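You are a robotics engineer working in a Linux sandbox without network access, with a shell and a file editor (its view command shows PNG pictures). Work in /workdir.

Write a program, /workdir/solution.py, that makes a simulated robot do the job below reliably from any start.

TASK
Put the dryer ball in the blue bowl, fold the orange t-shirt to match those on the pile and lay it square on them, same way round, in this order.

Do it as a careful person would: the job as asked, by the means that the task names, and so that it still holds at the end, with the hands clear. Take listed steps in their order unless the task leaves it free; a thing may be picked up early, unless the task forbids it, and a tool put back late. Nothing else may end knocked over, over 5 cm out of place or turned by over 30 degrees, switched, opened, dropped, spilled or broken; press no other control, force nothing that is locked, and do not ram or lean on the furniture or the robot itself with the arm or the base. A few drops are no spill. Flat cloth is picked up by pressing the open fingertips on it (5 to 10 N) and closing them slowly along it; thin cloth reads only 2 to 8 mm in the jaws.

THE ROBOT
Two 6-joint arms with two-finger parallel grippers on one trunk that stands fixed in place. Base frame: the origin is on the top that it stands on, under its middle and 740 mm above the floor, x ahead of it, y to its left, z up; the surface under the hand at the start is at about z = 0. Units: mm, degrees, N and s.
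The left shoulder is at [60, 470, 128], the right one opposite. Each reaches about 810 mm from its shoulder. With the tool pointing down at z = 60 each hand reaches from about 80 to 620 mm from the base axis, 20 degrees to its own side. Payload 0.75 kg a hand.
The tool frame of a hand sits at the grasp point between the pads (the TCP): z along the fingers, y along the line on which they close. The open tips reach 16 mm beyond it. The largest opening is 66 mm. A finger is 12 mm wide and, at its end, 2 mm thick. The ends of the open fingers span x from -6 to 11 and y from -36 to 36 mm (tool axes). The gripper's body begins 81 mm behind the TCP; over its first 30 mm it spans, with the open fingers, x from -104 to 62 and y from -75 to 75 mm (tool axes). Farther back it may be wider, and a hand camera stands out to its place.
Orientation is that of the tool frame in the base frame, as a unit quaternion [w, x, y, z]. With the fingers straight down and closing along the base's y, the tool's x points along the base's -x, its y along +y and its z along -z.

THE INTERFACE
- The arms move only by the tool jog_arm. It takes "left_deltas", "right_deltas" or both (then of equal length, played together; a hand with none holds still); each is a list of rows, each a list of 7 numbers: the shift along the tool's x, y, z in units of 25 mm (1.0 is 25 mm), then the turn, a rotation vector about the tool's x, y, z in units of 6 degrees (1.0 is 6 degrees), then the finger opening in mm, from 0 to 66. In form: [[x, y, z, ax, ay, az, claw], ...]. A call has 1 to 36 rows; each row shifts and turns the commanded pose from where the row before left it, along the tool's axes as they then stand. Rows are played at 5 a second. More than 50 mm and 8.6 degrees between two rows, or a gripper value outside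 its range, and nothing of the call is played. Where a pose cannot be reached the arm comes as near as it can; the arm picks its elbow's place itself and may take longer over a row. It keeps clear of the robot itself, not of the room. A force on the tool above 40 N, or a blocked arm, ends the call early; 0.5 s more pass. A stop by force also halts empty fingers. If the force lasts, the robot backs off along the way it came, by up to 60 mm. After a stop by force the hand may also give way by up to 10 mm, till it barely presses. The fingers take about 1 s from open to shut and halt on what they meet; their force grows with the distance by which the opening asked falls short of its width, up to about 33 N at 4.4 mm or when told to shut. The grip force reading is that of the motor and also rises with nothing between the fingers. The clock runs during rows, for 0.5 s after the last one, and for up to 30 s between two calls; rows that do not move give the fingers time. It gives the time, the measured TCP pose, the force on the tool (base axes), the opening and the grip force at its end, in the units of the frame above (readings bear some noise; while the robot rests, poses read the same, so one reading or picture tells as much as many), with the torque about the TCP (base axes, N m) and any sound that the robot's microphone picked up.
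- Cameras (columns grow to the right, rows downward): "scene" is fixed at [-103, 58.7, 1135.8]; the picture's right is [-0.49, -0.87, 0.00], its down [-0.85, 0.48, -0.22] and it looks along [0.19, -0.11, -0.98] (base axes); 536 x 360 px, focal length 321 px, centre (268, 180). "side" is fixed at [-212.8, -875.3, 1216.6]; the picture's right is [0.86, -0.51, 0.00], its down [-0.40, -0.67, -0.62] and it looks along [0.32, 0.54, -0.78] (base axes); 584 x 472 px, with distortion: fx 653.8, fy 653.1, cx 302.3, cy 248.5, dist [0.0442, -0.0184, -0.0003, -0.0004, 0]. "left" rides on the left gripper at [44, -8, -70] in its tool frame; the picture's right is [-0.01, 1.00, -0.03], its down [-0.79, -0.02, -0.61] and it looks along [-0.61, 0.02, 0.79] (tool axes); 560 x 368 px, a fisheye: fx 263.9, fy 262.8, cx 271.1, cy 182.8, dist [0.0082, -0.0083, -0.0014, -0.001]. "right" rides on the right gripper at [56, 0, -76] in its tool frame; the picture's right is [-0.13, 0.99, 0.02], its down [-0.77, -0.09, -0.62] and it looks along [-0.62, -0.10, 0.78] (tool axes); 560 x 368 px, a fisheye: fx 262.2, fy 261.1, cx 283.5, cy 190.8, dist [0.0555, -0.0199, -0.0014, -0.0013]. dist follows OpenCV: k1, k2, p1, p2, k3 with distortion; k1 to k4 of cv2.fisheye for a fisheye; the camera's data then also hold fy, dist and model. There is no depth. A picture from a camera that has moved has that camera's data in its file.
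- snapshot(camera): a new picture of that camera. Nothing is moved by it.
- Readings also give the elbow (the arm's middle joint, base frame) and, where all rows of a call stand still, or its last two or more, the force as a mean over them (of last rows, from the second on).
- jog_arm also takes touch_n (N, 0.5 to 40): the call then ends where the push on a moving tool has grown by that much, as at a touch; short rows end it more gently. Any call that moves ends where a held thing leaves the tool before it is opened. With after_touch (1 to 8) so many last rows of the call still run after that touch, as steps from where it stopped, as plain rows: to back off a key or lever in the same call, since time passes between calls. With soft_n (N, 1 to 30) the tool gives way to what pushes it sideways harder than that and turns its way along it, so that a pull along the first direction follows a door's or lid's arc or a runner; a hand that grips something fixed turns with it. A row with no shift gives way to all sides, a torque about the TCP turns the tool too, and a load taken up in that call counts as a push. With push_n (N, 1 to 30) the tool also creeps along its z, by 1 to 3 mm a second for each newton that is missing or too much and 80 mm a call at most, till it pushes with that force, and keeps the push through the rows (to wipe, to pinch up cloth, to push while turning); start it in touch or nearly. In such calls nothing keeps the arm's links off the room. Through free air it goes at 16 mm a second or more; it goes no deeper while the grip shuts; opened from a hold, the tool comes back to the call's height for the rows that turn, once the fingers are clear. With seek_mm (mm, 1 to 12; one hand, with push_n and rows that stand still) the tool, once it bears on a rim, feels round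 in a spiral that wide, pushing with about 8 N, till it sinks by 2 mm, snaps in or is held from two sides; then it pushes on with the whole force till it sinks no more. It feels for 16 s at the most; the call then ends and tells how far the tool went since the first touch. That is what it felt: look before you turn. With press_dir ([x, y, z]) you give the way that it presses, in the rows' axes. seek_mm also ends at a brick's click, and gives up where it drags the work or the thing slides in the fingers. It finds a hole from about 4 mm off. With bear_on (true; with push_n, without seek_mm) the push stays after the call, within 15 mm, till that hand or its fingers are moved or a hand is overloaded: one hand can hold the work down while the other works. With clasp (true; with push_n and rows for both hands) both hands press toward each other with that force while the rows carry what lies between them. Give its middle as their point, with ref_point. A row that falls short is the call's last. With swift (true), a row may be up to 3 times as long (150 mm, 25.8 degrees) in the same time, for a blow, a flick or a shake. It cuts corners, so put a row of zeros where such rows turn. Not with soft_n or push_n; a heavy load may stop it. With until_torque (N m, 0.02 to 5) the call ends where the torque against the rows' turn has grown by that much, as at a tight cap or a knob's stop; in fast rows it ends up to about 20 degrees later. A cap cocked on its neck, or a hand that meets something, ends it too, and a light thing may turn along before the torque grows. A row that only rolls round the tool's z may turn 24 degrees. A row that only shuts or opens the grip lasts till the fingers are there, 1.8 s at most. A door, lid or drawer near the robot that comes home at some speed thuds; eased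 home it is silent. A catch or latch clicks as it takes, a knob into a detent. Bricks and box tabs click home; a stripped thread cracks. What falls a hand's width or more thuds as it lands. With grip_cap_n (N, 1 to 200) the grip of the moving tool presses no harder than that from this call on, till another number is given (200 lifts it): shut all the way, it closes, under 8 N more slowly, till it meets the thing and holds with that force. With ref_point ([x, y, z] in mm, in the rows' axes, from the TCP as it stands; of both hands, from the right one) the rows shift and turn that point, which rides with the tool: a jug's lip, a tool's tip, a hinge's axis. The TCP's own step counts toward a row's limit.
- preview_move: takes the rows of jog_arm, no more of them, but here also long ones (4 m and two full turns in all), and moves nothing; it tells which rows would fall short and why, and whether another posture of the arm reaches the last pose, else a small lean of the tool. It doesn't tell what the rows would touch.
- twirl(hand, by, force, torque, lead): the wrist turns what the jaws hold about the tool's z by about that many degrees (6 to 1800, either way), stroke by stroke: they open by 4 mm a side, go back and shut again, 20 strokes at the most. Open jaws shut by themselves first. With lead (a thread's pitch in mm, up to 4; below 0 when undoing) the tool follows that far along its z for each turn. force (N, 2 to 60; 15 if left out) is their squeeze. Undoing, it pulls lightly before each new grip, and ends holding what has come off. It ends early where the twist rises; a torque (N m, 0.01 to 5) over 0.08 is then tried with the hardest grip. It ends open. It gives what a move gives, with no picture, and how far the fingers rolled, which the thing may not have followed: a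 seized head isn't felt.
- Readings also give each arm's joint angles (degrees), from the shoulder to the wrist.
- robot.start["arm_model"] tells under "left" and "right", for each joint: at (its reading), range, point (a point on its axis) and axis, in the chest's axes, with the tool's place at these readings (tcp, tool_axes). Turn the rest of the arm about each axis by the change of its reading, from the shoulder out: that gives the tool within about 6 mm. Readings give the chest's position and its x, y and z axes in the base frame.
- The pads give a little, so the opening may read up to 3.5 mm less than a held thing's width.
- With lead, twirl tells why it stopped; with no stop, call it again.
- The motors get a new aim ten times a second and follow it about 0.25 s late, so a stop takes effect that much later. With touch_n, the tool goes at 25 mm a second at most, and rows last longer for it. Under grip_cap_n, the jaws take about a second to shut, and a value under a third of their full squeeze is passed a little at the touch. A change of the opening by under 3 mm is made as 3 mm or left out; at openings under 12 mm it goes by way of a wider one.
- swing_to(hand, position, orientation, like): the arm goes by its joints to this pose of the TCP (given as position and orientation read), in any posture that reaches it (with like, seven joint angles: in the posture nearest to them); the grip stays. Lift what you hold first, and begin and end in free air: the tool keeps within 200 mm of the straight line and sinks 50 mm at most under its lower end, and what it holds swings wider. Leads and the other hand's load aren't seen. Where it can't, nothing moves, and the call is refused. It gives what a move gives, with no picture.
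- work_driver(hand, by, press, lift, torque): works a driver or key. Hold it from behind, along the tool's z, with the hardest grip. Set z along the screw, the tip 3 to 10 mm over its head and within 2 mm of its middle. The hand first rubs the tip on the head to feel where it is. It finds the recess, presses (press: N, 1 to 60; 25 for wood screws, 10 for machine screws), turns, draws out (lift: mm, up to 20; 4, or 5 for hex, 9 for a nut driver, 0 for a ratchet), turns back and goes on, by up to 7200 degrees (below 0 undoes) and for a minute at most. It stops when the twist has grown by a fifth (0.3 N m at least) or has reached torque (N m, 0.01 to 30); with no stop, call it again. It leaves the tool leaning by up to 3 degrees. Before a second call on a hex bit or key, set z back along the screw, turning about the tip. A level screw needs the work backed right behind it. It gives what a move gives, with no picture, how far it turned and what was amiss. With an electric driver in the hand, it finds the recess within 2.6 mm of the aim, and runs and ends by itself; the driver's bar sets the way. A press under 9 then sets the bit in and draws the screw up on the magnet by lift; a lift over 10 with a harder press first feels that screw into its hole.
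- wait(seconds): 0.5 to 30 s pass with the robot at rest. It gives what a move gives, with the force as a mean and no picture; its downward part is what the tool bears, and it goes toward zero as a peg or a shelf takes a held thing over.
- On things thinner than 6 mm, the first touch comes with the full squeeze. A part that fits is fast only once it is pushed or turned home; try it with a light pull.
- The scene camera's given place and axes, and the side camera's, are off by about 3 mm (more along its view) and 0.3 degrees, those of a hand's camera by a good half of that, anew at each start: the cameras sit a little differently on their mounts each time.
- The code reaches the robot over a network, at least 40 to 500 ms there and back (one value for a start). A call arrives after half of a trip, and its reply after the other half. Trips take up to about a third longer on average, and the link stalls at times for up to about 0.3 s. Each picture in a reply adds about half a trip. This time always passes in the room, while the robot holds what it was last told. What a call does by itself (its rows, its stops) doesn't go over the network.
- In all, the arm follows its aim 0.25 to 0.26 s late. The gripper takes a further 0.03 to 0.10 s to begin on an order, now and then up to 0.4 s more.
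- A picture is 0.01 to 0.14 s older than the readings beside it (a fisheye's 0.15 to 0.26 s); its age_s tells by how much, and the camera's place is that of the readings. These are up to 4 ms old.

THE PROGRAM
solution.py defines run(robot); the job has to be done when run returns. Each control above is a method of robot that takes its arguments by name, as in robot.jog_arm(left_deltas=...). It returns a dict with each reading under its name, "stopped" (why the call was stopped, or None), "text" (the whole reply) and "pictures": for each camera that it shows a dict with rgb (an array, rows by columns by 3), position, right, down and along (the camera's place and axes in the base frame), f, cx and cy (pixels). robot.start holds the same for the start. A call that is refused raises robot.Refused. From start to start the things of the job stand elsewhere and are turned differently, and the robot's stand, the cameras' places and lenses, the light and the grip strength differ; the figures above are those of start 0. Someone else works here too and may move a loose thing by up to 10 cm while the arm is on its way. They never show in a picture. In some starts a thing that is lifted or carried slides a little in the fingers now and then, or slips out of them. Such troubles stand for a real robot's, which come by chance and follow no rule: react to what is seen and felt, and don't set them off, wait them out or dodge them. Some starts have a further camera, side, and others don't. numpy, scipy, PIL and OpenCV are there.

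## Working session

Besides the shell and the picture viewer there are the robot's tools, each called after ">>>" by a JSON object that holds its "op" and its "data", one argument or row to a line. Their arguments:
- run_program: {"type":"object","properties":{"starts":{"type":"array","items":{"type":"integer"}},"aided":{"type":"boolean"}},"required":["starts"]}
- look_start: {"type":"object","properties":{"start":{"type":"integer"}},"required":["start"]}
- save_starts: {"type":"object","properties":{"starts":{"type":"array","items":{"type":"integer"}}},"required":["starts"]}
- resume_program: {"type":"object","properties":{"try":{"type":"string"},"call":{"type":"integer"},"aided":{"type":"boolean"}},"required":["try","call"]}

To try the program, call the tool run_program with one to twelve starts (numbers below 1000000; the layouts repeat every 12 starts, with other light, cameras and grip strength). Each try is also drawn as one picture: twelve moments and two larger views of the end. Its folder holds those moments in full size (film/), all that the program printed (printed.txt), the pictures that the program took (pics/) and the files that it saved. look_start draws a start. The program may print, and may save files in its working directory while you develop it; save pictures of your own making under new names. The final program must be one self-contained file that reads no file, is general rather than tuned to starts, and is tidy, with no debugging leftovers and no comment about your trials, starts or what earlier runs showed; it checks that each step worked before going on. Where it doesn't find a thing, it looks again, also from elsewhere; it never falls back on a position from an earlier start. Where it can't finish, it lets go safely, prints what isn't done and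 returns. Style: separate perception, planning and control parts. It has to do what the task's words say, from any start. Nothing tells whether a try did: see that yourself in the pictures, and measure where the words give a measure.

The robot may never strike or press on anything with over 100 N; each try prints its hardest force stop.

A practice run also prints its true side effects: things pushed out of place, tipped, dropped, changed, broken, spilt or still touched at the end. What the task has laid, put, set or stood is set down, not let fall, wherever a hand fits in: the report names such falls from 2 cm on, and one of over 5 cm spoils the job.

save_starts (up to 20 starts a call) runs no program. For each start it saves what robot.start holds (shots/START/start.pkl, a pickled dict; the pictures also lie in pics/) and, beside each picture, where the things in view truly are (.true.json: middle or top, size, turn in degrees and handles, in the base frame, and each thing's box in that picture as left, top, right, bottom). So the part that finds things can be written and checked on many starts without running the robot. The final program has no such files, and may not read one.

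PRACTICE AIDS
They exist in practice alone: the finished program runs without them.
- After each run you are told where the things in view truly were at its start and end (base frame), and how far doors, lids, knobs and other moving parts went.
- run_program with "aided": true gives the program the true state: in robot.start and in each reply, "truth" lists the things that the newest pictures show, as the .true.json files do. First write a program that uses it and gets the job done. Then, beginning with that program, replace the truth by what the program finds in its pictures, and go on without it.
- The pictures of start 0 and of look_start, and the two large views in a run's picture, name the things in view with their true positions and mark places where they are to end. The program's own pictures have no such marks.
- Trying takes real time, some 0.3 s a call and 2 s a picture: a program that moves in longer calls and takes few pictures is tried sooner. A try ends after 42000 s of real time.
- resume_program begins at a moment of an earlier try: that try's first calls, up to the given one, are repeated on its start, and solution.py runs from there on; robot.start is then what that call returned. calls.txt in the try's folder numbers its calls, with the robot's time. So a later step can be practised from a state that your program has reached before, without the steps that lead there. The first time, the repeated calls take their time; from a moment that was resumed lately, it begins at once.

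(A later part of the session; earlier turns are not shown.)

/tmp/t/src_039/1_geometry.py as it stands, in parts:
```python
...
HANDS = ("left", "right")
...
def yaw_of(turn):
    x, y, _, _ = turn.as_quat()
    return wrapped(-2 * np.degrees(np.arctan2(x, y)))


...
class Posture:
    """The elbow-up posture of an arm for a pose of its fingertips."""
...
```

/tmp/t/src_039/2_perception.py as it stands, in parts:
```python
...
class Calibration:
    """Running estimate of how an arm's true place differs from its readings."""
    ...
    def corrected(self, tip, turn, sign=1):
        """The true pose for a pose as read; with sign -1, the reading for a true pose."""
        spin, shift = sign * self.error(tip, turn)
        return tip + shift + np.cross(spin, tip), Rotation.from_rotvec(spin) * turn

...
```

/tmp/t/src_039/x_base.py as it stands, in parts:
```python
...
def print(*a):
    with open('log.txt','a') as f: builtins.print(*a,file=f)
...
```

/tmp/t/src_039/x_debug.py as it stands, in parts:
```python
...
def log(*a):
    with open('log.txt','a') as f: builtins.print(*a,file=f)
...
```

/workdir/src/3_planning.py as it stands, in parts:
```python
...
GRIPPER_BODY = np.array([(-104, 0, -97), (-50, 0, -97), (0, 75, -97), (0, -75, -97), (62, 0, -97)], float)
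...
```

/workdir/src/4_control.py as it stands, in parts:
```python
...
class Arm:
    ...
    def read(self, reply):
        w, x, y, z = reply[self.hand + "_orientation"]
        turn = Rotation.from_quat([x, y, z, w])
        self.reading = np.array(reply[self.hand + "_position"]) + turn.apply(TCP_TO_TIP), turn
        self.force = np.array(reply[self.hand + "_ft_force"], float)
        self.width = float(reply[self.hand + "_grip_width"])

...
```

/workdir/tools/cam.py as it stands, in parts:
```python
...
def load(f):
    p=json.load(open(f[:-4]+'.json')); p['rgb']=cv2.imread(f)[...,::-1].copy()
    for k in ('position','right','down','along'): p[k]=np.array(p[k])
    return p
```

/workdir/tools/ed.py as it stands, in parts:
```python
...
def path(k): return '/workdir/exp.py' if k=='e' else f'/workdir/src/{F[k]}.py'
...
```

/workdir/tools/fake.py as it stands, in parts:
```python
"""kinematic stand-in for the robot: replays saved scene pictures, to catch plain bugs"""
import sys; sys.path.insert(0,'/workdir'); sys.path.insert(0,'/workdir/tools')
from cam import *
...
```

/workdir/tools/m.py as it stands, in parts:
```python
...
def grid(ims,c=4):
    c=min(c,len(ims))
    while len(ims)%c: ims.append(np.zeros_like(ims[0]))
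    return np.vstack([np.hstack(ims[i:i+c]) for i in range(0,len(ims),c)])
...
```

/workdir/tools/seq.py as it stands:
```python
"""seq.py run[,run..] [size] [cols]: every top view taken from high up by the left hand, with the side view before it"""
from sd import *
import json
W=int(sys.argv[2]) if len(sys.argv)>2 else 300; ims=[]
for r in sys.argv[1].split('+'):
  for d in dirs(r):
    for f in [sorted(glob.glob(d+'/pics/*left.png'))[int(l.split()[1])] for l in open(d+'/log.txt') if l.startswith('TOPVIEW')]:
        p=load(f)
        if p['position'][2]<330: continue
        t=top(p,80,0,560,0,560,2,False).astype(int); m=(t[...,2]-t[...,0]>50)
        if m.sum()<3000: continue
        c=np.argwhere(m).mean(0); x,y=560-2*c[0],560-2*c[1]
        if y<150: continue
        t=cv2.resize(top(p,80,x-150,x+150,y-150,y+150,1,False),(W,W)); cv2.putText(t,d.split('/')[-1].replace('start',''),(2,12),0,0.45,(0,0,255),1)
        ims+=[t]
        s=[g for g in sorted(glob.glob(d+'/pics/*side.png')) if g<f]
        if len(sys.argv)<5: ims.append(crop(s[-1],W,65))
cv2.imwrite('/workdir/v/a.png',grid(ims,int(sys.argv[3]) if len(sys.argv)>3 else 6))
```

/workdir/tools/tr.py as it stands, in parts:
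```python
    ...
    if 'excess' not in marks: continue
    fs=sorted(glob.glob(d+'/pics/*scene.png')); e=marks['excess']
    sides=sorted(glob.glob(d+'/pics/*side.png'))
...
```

```bash
cd /workdir; r=$(ls runs | tail -1 | cut -c1-3); sed -i 's/cut -c5-)/cut -c5- | tac | awk "!s[\\$1]++" | tac)/' tools/pr; tools/pr $r; tools/ev $r; cd tools; rm -f ../v/a.png; python seq.py $r 300 6 1
```

```text
288 strip 78+75 86+86 88+91 parcel L235 W182 h171 final L227 W186 a1 [-1 0]
289 strip 74+87 83+90 82+95 final L375 W349 a-11 [ -77 -344]
290 strip 76+81 90+89 100+89 parcel L236 W187 h173 final L219 W194 a1 [ 0 -7]
291 strip 70+79 82+86 89+94 parcel L228 W190 h164 final L223 W192 a-1 [ 1 -1]
292 final L208 W215 a-37 [ -39 -276]
293 strip 73+82 91+82 93+86 parcel L240 W187 h176 final L239 W192 a4 [-4 0]
294 strip 77+85 88+92 92+97 parcel L237 W193 h176 final L231 W205 a-1 [-1 -5]
295 strip 82+81 87+91 87+95 parcel L236 W184 h173 final L239 W186 a4 [-10 0]
296 strip 71+78 92+81 102+86 parcel L245 W189 h182 final L240 W203 a-1 [-13 5]
297 strip 76+75 96+81 100+85 parcel L238 W189 h177 final L220 W198 a1 [3 6]
298 strip 83+80 88+86 86+89 parcel L239 W175 h176 final L231 W185 a5 [-11 8]
299 strip 75+76 88+88 102+93 parcel L247 W198 h181 final L234 W197 a3 [-1 3]
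288 NOTE bowl [ 5 -2 ];shift 0;shift -95;shift -95;shift -5;
289 NOTE bowl [-3 0];SETBACK a move was cut short (out of reach) ['pinch', 'press', 'move', '_play'];MISS;SETBACK a move was cut short (out of reach) ['pinch', 'press', 'move', '_play'];MISS;SETBACK a move was cut short (out of reach) ['pinch', 'press', 'move', '_play'];MISS;SETBACK a move was cut short (out of reach) ['pinch', 'press', 'move', '_play'];MISS;SETBACK a move was cut short (out of reach) ['pinch', 'press', 'move', '_play'];MISS;SETBACK the fingers did not catch the cloth ['fold_and_stack', 'move', 'fold_in_half', 'ta;NOTE free_hands fn(r,*a); return r File "solution.py", line 1622, in fold_in_half h;SETBACK the t-shirt could not be spread out ['attempt', 'persist', 'fold_and_stack', 'spre;NOTE free_hands ine 1387, in persist return step() File "solution.py", line 1725, in;shift 0;
290 NOTE bowl [6 3];shift -0;shift -70;shift -70;shift -0;
291 NOTE bowl [2 0];shift 1;shift -27;shift -27;shift -2;
292 NOTE bowl [2 0];SETBACK the fingers missed the dryer ball ['attempt', 'persist', 'put_ball_in_bowl', 'pick;NOTE free_hands rsist return step() File "solution.py", line 1485, in put_ball_in_bo;NOTE bowl [3 0];SETBACK a move was cut short (stopped in row 6 (left hand): the force on the tool passed i;NOTE free_hands y raise (Slip if "left the tool" in reason else Setback)(f"a move was ;NOTE bowl [2 0];SETBACK a move was cut short (stopped in row 6 (left hand): the force on the tool passed i;NOTE free_hands y raise (Slip if "left the tool" in reason else Setback)(f"a move was ;NOTE bowl [3 0];SETBACK a move was cut short (stopped in row 6 (left hand): the force on the tool passed i;NOTE free_hands y raise (Slip if "left the tool" in reason else Setback)(f"a move was ;NOTE bowl [3 0];SETBACK a move was cut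 short (stopped in row 6 (left hand): the force on the tool passed i;NOTE free_hands y raise (Slip if "left the tool" in reason else Setback)(f"a move was ;shift -4;
293 NOTE bowl [ 0 -9];shift 0;shift -24;shift -24;shift -1;
294 NOTE bowl [ 3 -2];SETBACK the fingers missed the dryer ball ['attempt', 'persist', 'put_ball_in_bowl', 'pick;NOTE free_hands rsist return step() File "solution.py", line 1485, in put_ball_in_bo;NOTE bowl [ 2 -2];shift 3;shift -98;shift -98;shift -3;
295 NOTE bowl [-2 -0];shift -0;NOTE drag [ 2 -26] 14;SETBACK a move was cut short (stopped in row 15 (right hand): the force on the tool passed;NOTE free_hands the tool" in reason else Setback)(f"a move was cut short ({reason})") <ru;shift -0;NOTE drag [ 2 -26] 14;shift -92;shift -92;shift -3;
296 NOTE bowl [-16 0];shift 0;shift -88;shift -88;shift -2;
297 NOTE bowl [ 1 -9];shift 2;shift 2;
298 NOTE bowl [-1 -5];shift 0;shift 0;
299 NOTE bowl [-5 3];shift -13;NOTE drag [ 4 -56] 14;shift -80;shift -80;shift 2;
```

View /workdir/v/a.png

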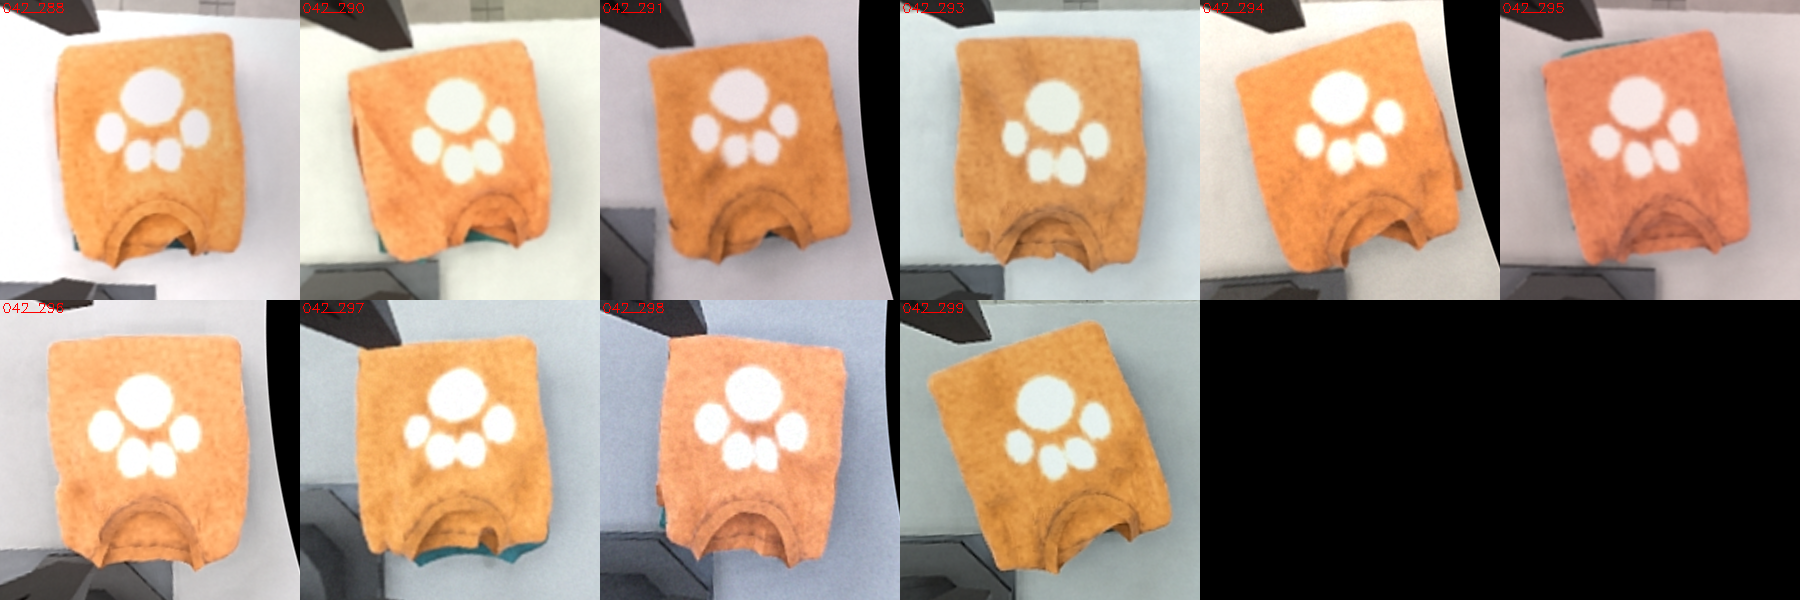

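```bash
cd /workdir; grep -B4 -A3 -m2 'SETBACK a move' runs/042_start289/log.txt | cut -c1-330; echo; grep -B6 -m1 'SETBACK a move' runs/042_start292/log.txt | cut -c1-200; echo; grep -B4 -A4 -m1 'SETBACK a move' runs/042_start295/log.txt | cut -c1-230; grep 'body\|SETBACK the' runs/042_start289/log.txt | cut -c1-110 | uniq -c
```

```text
PROF strip 74+81 83+90 82+95
[151 228s/859] fold_in_half/take l[88 24 39] e[ 1 3 -3] F[1 0 3] w35.4 L15 | r[ 97 -107 38] e[ 0 -2 -4] F[0 0 3] w34.6 L14
[155 229s/864] pinch/press l[87 24 34] e[ 1 5 38] F[0 3 2] w35.4 L14 | r[ 97 -105 24] e[ 0 -2 26] F[0 1 4] w34.6 L14
   !! ["left hand out of reach, approached as far as the arm can: row 2 (row 2: the arm would meet the robot's body; short by 13.0 mm and 0.0 degrees)"]
SETBACK a move was cut short (out of reach) ['pinch', 'press', 'move', '_play']
MISS
[156 230s/869] _lg/let_go l[87 25 32] e[ 0 0 -2] F[0 4 1] w24.4 L14 | r[ 97 -105 24] e[0 0 0] F[ 0 -1 4] w24.4 L14
[157 232s/873] _lg/let_go l[86 31 86] e[ -3 2 -13] F[ 0 -3 -5] w24.4 L13 | r[ 96 -115 78] e[ -3 -5 -10] F[ 0 1 -5] w24.4 L13
--
PROF strip 74+81 83+90 82+95
[160 240s/880] fold_in_half/take l[91 22 44] e[ 0 -1 2] F[0 0 4] w39.5 L15 | r[ 101 -106 44] e[1 0 2] F[0 1 3] w40.6 L15
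[164 242s/886] pinch/press l[92 21 28] e[ 0 -2 33] F[-1 -1 4] w39.5 L15 | r[ 100 -105 14] e[ 1 0 16] F[1 1 4] w40.6 L15
   !! ["left hand out of reach, approached as far as the arm can: row 3 (row 3: the arm would meet the robot's body; short by 11.0 mm and 0.0 degrees)"]
SETBACK a move was cut short (out of reach) ['pinch', 'press', 'move', '_play']
MISS
[165 243s/894] _lg/let_go l[91 20 27] e[-1 0 -1] F[-1 1 4] w24.4 L15 | r[ 100 -105 13] e[ 0 0 -1] F[ 0 -1 4] w24.4 L15
[166 244s/900] _lg/let_go l[90 28 78] e[ -3 1 -16] F[ 0 -1 -5] w24.4 L13 | r[ 99 -115 68] e[-4 -4 -9] F[ 1 1 -6] w24.4 L14

[34 55s/51] put_ball_in_bowl/sight_bowl r[ 319 -278 85] e[-1 1 0] F[1 0 2] w65.7 L0
[36 57s/53] sight_bowl/park r[ 340 -499 191] e[ 0 1 -7] F[-2 1 -4] w65.7 L1
NOTE bowl [3.1 0.6]
[38 61s/56] put_ball_in_bowl/pick_ball l[141 302 72] e[0 2 0] F[1 0 3] w66.1 L3
[40 63s/60] put_ball_in_bowl/pick_ball l[130 295 48] e[ 1 0 39] F[1 1 4] w66.1 L2
   !! ['stopped in row 6 (left hand): the force on the tool passed its limit at 46 N (the readings are from after the stop); the commanded pose is now the measured one']
SETBACK a move was cut short (stopped in row 6 (left hand): the force on the tool passed its limit at 46 N (the readings are from after the stop); the commanded pose is now the measured one) ['put_bal

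   beyond 40
NOTE drag [  2.2 -26.3] 14.0
[164 253s/931] bring_pile_in_reach/stroke l[360 110 95] e[-3 15 23] F[ 10 -12 -3] w0.0 L2 | r[258 -39 100] e[ 1 -17 28] F[ 5 13 3] w0.0 L0
   !! ['stopped in row 15 (right hand): the force on the tool passed its limit at 40 N (the readings are from after the stop) (hand on the other arm); the commanded pose is now the measured one']
SETBACK a move was cut short (stopped in row 15 (right hand): the force on the tool passed its limit at 40 N (the readings are from after the stop) (hand on the other arm); the commanded pose is now the measured one) ['stroke', 't
[165 257s/933] free_hands/park l[337 505 194] e[-3 5 -4] F[ 1 0 -5] w0.0 L1 | r[ 331 -503 196] e[-9 -3 -2] F[-6 1 -4] w0.0 L1
NOTE free_hands  the tool" in reason else Setback)(f"a move was cut short ({reason})") <run_path>.Setback: a move was cut short (stopped in row 15 (right hand): the force on the tool passed its limit at 40 N (the readings are from
found the pile Box(frame=F([311.9 383.5],10.6), length=np.float64(212.9499462685019), width=np.float64(176.85744726773217))
shift -0.041969329213983
      1 body None
      1 body Body(frame=F([422.3 -62.6],179.0), width=np.float64(319.7128494486942), match=np.float64(0.92860192438909
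      1 body Body(frame=F([422.3 -62.6],179.0), width=np.float64(319.74775599273534), match=np.float64(0.9286555307609
      1 body Body(frame=F([91. -6.],-2.0), width=np.float64(327.4987727280286), match=np.float64(0.9180596246671019))
      1 body Body(frame=F([ 82.8 -38. ],3.0), width=np.float64(316.52288126716434), match=np.float64(0.878054576946162
      1    !! ["left hand out of reach, approached as far as the arm can: row 2 (row 2: the arm would meet the robot's
      4    !! ["left hand out of reach, approached as far as the arm can: row 3 (row 3: the arm would meet the robot's
      1 SETBACK the fingers did not catch the cloth ['fold_and_stack', 'move', 'fold_in_half', 'take']
      1 NOTE free_hands  fn(r,*a); return r   File "solution.py", line 1622, in fold_in_half     handling = self.take(
      1 body Body(frame=F([ 327.1 -171.5],120.0), width=np.float64(344.9521137218292), match=np.float64(-0.07323169228
      1 body Body(frame=F([272.9  60.9],-141.0), width=np.float64(313.9200776115114), match=np.float64(0.4880754806714
      1 body Body(frame=F([ 143.4 -189.3],58.0), width=np.float64(289.21729403813464), match=np.float64(0.447820549352
      1 body Body(frame=F([ 363.7 -148.6],-176.0), width=np.float64(265.99241661053304), match=np.float64(0.7372892904
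      1 body Body(frame=F([ 364.9 -146.3],-175.0), width=np.float64(265.75451004536546), match=np.float64(0.7372421652
      1 body Body(frame=F([ 76.4 -13.4],-1.0), width=np.float64(265.26606481657126), match=np.float64(0.80307050433824
      1 body Body(frame=F([ 76.1 -11.2],-2.0), width=np.float64(265.00375108196243), match=np.float64(0.80300952194770
      1 body Body(frame=F([81.1 -0.5],-5.0), width=np.float64(266.612577471985), match=np.float64(0.8000171921350595))
      1 body Body(frame=F([81.1 -0.5],-5.0), width=np.float64(266.612577471985), match=np.float64(0.8002469306577272))
      1 body Body(frame=F([80.2 -9.1],-2.0), width=np.float64(271.52713483517545), match=np.float64(0.8107584802199416
      1 body Body(frame=F([80.  -7.1],-3.0), width=np.float64(271.4966930144018), match=np.float64(0.810719858997612))
      1 SETBACK the t-shirt could not be spread out ['attempt', 'persist', 'fold_and_stack', 'spread_shirt']
```

```bash
cd /workdir; grep -n "ARM_FEET =" -A2 src/1_geometry.py; sed -n '/^def tool/,/^class Frame/p' src/1_geometry.py; cat tools/st.py | head -30; cat > /tmp/t/v1.py <<'E'
import sys; sys.path.insert(0,'/workdir/tools')
from st import *
d='/workdir/runs/042_start289'; fs=sorted(glob.glob(d+'/pics/*scene.png')); ims=[]; last=None
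for f in fs:
    n=int(f.split('/')[-1][:3]); t=top(load(f),4,-20,520,-300,300,3,False)
    if (t.max(2)<70).mean()>0.07: continue
    if last is not None and np.abs(cv2.blur(t,(5,5)).astype(int)-last).max()<25: continue
    last=cv2.blur(t,(5,5)).astype(int); cv2.putText(t,str(n),(2,12),0,0.45,(0,0,255),1); ims.append(t)
cv2.imwrite('/workdir/v/a.png',grid(ims,6))
E
rm -f v/a.png; python /tmp/t/v1.py
```

```text
122:ARM_FEET = [Box(Frame((5, 470 * side), 0), 320, 220) for side in SIDE.values()]
123-
124-
def tool(yaw, lean=0.0, toward=0.0):
    """Fingers down and turned by yaw; their tips then swung by lean toward a bearing."""
    return swung(lean, toward) * Rotation.from_euler("yz", [180.0, yaw], degrees=True)


def yaw_of(turn):
    x, y, _, _ = turn.as_quat()
    return wrapped(-2 * np.degrees(np.arctan2(x, y)))


def reach(hand, points):
    return np.linalg.norm(np.asarray(points)[..., :2] - SHOULDER[hand][:2], axis=-1)


def reach_bearing(hand, point):
    return bearing(np.asarray(point)[:2] - SHOULDER[hand][:2])


class Frame:
"""st.py run[:starts] [slice] [mm/px] [cols] [y0,y1]: top views; one scene picture after each side picture (i.e. after each handling)"""
from mm import *
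def scenes(d):
    fs=[f for f in sorted(glob.glob(d+'/pics/*.png')) if not os.path.basename(f).startswith('000')]
    out=[];want=False
    for f in fs:
        if f.endswith('side.png'): want=True
        elif f.endswith('scene.png') and want: out.append(f); want=False
    return out
if __name__=='__main__':
    sl=sys.argv[2] if len(sys.argv)>2 else ':'; k=float(sys.argv[3]) if len(sys.argv)>3 else 2.8
    y0,y1=eval(sys.argv[5]) if len(sys.argv)>5 else (-310,480)
    rows=[]
    for d in dirs(sys.argv[1]):
        fs=eval(f'scenes(d)[{sl}]'); r=[top(load(f),0,-40,520,y0,y1,k,False) for f in fs]
        for t,f in zip(r,fs): cv2.putText(t,d.split('start')[-1]+':'+os.path.basename(f)[:3],(2,12),0,0.45,(0,0,255),1)
        if r: rows.append(r)
    n=max(map(len,rows)); c=int(sys.argv[4]) if len(sys.argv)>4 else n
    cv2.imwrite('/workdir/v/a.png',grid(sum([r+[r[0]*0]*(n-len(r)) for r in rows],[]),c))
```

View /workdir/v/a.png

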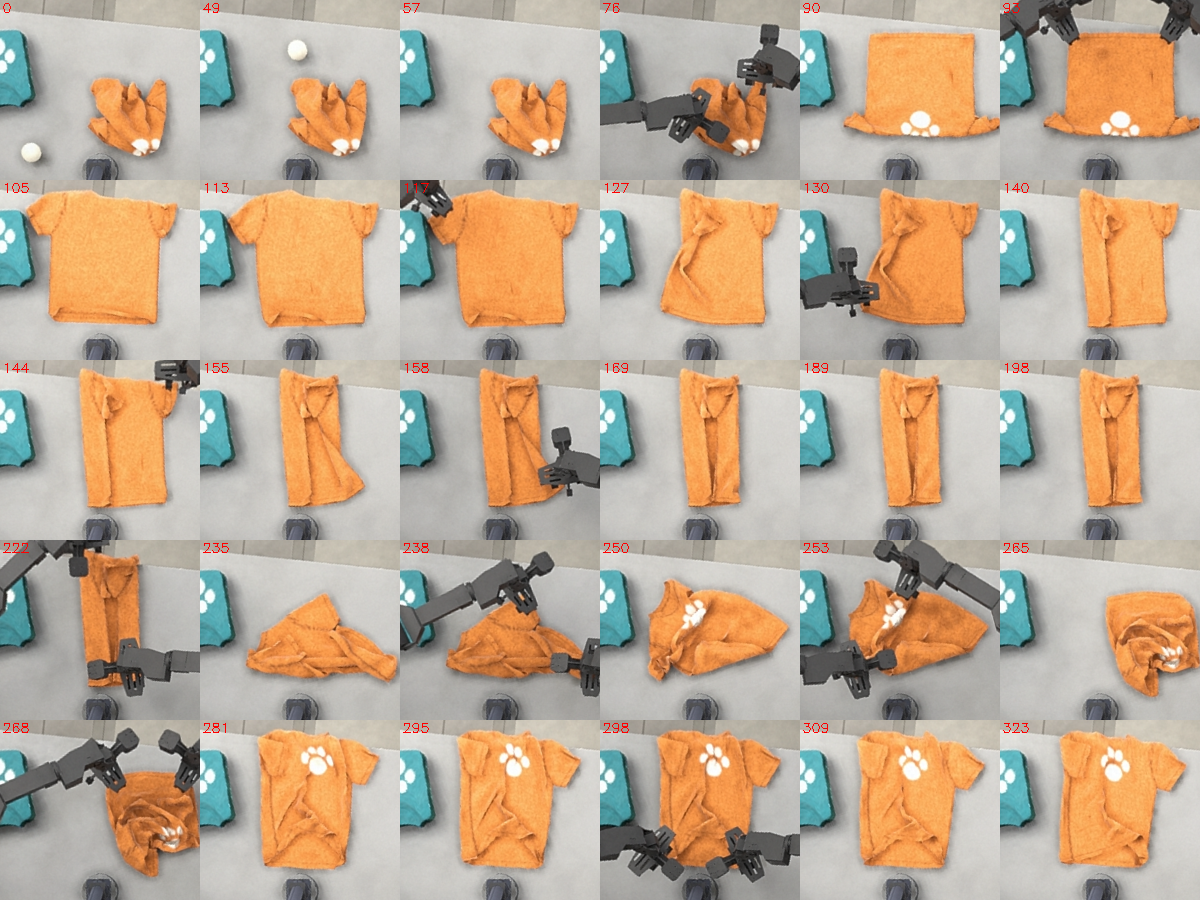

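```bash
cd /workdir; cat > /tmp/t/ez.py <<'E'
import re,glob,sys,numpy as np
np.set_printoptions(suppress=True,precision=1,linewidth=200)
for run in sys.argv[1:]:
    D={}; S=[]
    for d in sorted(glob.glob(f'/workdir/runs/{run}_start*')):
        T=open(d+'/log.txt').read().split('\n')
        for l in T:
            m=re.match(r'\[.*?\] (\S+) (.*)',l)
            if not m or m[1] not in('handle/lay','fold_in_half/lay','stack/catch_up','look_at_shirt/park','handle/take'): continue
            hs=re.findall(r'([lr])\[([^]]*)\] e\[([^]]*)\]',m[2])
            for h,p,e in hs:
                e=np.array(e.split(),float)
                if np.abs(e).max()<20: D.setdefault((m[1]+(str(len(hs)) if m[1]=='handle/lay' else ''),h),[]).append(e)
        i=[k for k,l in enumerate(T) if 'spread_shirt/stroke' in l]
        if i:
            f=lambda l:np.array(re.findall(r'-?\d+\.\d*',l)[:4],float)
            a=[l for l in T[:i[0]] if l.startswith('body')][-1]; b=[l for l in T[i[0]:] if l.startswith('body')][0]
            S.append(f(b)-f(a))
    print(run); 
    for k in sorted(D): print('  ',k,np.mean(D[k],0),np.std(D[k],0))
    print('  stroke dy',np.int_(S)[:,1],'dx',np.int_(S)[:,0],'da',np.int_(S)[:,2])
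E
python /tmp/t/ez.py '03[789]' 042
```

```text
03[789]
   ('fold_in_half/lay', 'l') [-1.1 -0.1  1.2] [1.7 1.7 2. ]
   ('fold_in_half/lay', 'r') [ 0.1 -0.1  0.8] [1.5 1.4 2. ]
   ('handle/lay1', 'l') [2.3 1.  1.6] [2.1 1.7 3.3]
   ('handle/lay1', 'r') [ 2.6 -1.5  0.7] [2.1 2.  3.1]
   ('handle/lay2', 'l') [ 2.9 -1.9  4.6] [1.2 1.6 2.1]
   ('handle/lay2', 'r') [3.5 1.5 3.8] [1.3 1.5 1.8]
   ('handle/take', 'l') [ 1.2 -1.3  5.5] [1.2 1.4 2.1]
   ('handle/take', 'r') [1.6 1.  5. ] [1.2 1.4 1.7]
   ('look_at_shirt/park', 'l') [-2.  -0.7 -3. ] [2.1 1.6 3. ]
   ('look_at_shirt/park', 'r') [-2.1  0.8 -3.1] [2.  1.3 2. ]
   ('stack/catch_up', 'l') [ 0.2 -5.2  2.1] [2.3 2.  1.6]
   ('stack/catch_up', 'r') [ 5.6  1.2 -3.7] [5.9 1.8 4. ]
  stroke dy [-13  -6 -16   6 -12   0   0 -23   8   3  -1  -9  -9  21 -19   0   7   3  -8  -3   0  -1  -2   4 -27  15   8 -11   0   6 -19  -2   0   1  -7] dx [ -3  -3  -3  -5  -3  -2  -3  -6  -2  -2  -2   0  -4  -2  -4  -3  -2  -3  -2  -5  -2  -1  -3  -1  -7  -5  -3  -2  -3  -1  -6  -2  -2  -4 -14] da [ 2  1  3 -1  2  1  0  4 -1  0  0  2  2 -3  3  1 -1  1  1  0  0 -1  0  0  4 -3 -1  1  0 -1  3  0  0  0  2]
042
   ('fold_in_half/lay', 'l') [-3.7  1.9 -7.3] [1.5 1.3 1.5]
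   ('fold_in_half/lay', 'r') [-3.7 -3.3 -7.4] [1.4 1.2 2. ]
   ('handle/lay1', 'l') [-0.3  3.5 -6.8] [2.2 1.8 2.2]
   ('handle/lay1', 'r') [-0.5 -4.2 -6.5] [2.4 1.6 2.2]
   ('handle/lay2', 'l') [-0.1 -0.7  0.2] [1.7 2.9 2.2]
   ('handle/lay2', 'r') [0.7 0.9 0.7] [1.6 4.  2. ]
   ('handle/take', 'l') [-0.7  1.  -1.3] [1.9 1.5 1.8]
   ('handle/take', 'r') [-0.7 -1.2 -1.2] [1.3 1.  1.4]
   ('look_at_shirt/park', 'l') [-2.  -1.3 -5.5] [2.  1.6 3.1]
   ('look_at_shirt/park', 'r') [-2.7  0.7 -6. ] [2.4 1.4 2. ]
   ('stack/catch_up', 'l') [-0.7 -2.9 -1.2] [1.7 2.1 3.1]
   ('stack/catch_up', 'r') [  6.2  -2.  -14.1] [5.  1.2 4.8]
  stroke dy [  0 -32  -7   1   9   9 -24   8   4   0   1] dx [ -3  -8  -4  -4  -7  -1  -7   1 -26  -4  -1] da [ 0  5  2  0 -1 -1  4 -2 -1  1  0]
```

```bash
cd /workdir; cat > /tmp/t/tk.py <<'E'
import sys,glob,pickle,re; import numpy as np
np.set_printoptions(suppress=True,precision=0,linewidth=200)
src=''.join(open(f).read() for f in sorted(glob.glob('/workdir/src/[1-5]_*.py'))); G={}; exec(src,G); globals().update(G)
def m(hand,tip,turn,o):
    f=tip+turn.apply([(0,s*o/2,0) for s in(1,-1)]); fa=np.linspace(*Posture(hand,tip,turn).pivots[2:4],12)
    return np.r_[np.linalg.norm(f[:,:2],axis=1).min(),np.linalg.norm((tip+turn.apply(GRIPPER_BODY))[:,:2],axis=1)[[0,2,3,4]],np.linalg.norm(fa[:,:2],axis=1).min()]
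R=[]
for d in sorted(glob.glob('/workdir/runs/03[6-9]_start*')+glob.glob('/workdir/runs/042*')):
    for l in open(d+'/log.txt'):
        if 'fold_in_half/take' in l and l[0]=='[':
            n=int(l[1:].split()[0]); S=pickle.load(open(f'{d}/st/{n}.pkl','rb'))
            for h in HANDS:
                (tip,turn),o=S[h][:2]; c=Calibration(h); c.offsets=S[h][2]; t,r=c.corrected(tip,turn)
                try: c.offsets=pickle.load(open(f'{d}/st/{n+4}.pkl','rb'))[h][2]
                except Exception: pass
                tip,turn=c.corrected(t,r,-1)
                R.append((m(h,tip,turn,o),d[-3:],h[0],m(h,t,r,o),t,yaw_of(r),o))
for r in sorted(R,key=lambda r:r[0][0])[:9]+[['---']]+sorted(R,key=lambda r:r[0][1:].min())[:10]: print(*[np.round(x) if isinstance(x,float) else x for x in r])
E
python /tmp/t/tk.py
```

```text
[ 64. 177.  62. 156.  69. 115.] 289 l [ 76. 188.  71. 167.  77. 125.] [87. 22. 42.] 72.0 35.0
[ 66. 180.  64. 161.  73. 118.] 289 l [ 78. 191.  73. 171.  81. 129.] [91. 22. 42.] 72.0 39.0
[ 67. 182.  65. 164.  76. 121.] 289 l [ 79. 194.  75. 175.  84. 132.] [94. 24. 42.] 72.0 45.0
[ 68. 183.  65. 166.  77. 122.] 289 l [ 79. 195.  76. 176.  86. 134.] [96. 24. 42.] 73.0 48.0
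[ 68. 183.  66. 166.  77. 123.] 289 l [ 79. 195.  76. 176.  86. 134.] [96. 24. 42.] 73.0 48.0
[ 76. 191.  77. 165.  73. 128.] 277 l [ 82. 199.  85. 169.  75. 134.] [88. 32. 42.] 69.0 33.0
[ 76. 194.  83. 163.  69. 129.] 266 l [ 80. 201.  92. 164.  68. 134.] [77. 48. 42.] 74.0 34.0
[ 81. 190.  71. 172.  83. 129.] 261 l [ 78. 189.  71. 169.  80. 127.] [85. 35. 42.] 81.0 34.0
[ 81. 205.  99. 162.  66. 139.] 264 l [ 99. 222. 115. 176.  80. 154.] [82. 70. 42.] 74.0 34.0
---
[ 64. 177.  62. 156.  69. 115.] 289 l [ 76. 188.  71. 167.  77. 125.] [87. 22. 42.] 72.0 35.0
[ 82. 204. 100. 159.  63. 136.] 297 l [ 83. 206. 102. 159.  63. 137.] [71. 55. 42.] 71.0 29.0
[ 97. 221. 156. 127.  63. 146.] 255 l [ 90. 215. 151. 123.  58. 144.] [84. 39. 42.] 9.0 29.0
[ 66. 180.  64. 161.  73. 118.] 289 l [ 78. 191.  73. 171.  81. 129.] [91. 22. 42.] 72.0 39.0
[ 67. 182.  65. 164.  76. 121.] 289 l [ 79. 194.  75. 175.  84. 132.] [94. 24. 42.] 72.0 45.0
[ 68. 183.  65. 166.  77. 122.] 289 l [ 79. 195.  76. 176.  86. 134.] [96. 24. 42.] 73.0 48.0
[ 91. 213. 110. 162.  66. 140.] 299 l [ 93. 218. 114. 167.  71. 148.] [71. 71. 42.] 74.0 35.0
[ 68. 183.  66. 166.  77. 123.] 289 l [ 79. 195.  76. 176.  86. 134.] [96. 24. 42.] 73.0 48.0
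[ 81. 205.  99. 162.  66. 139.] 264 l [ 99. 222. 115. 176.  80. 154.] [82. 70. 42.] 74.0 34.0
[104. 227. 157. 136.  67. 150.] 243 l [ 92. 216. 146. 130.  57. 144.] [90. 23. 42.] 5.0 28.0
```

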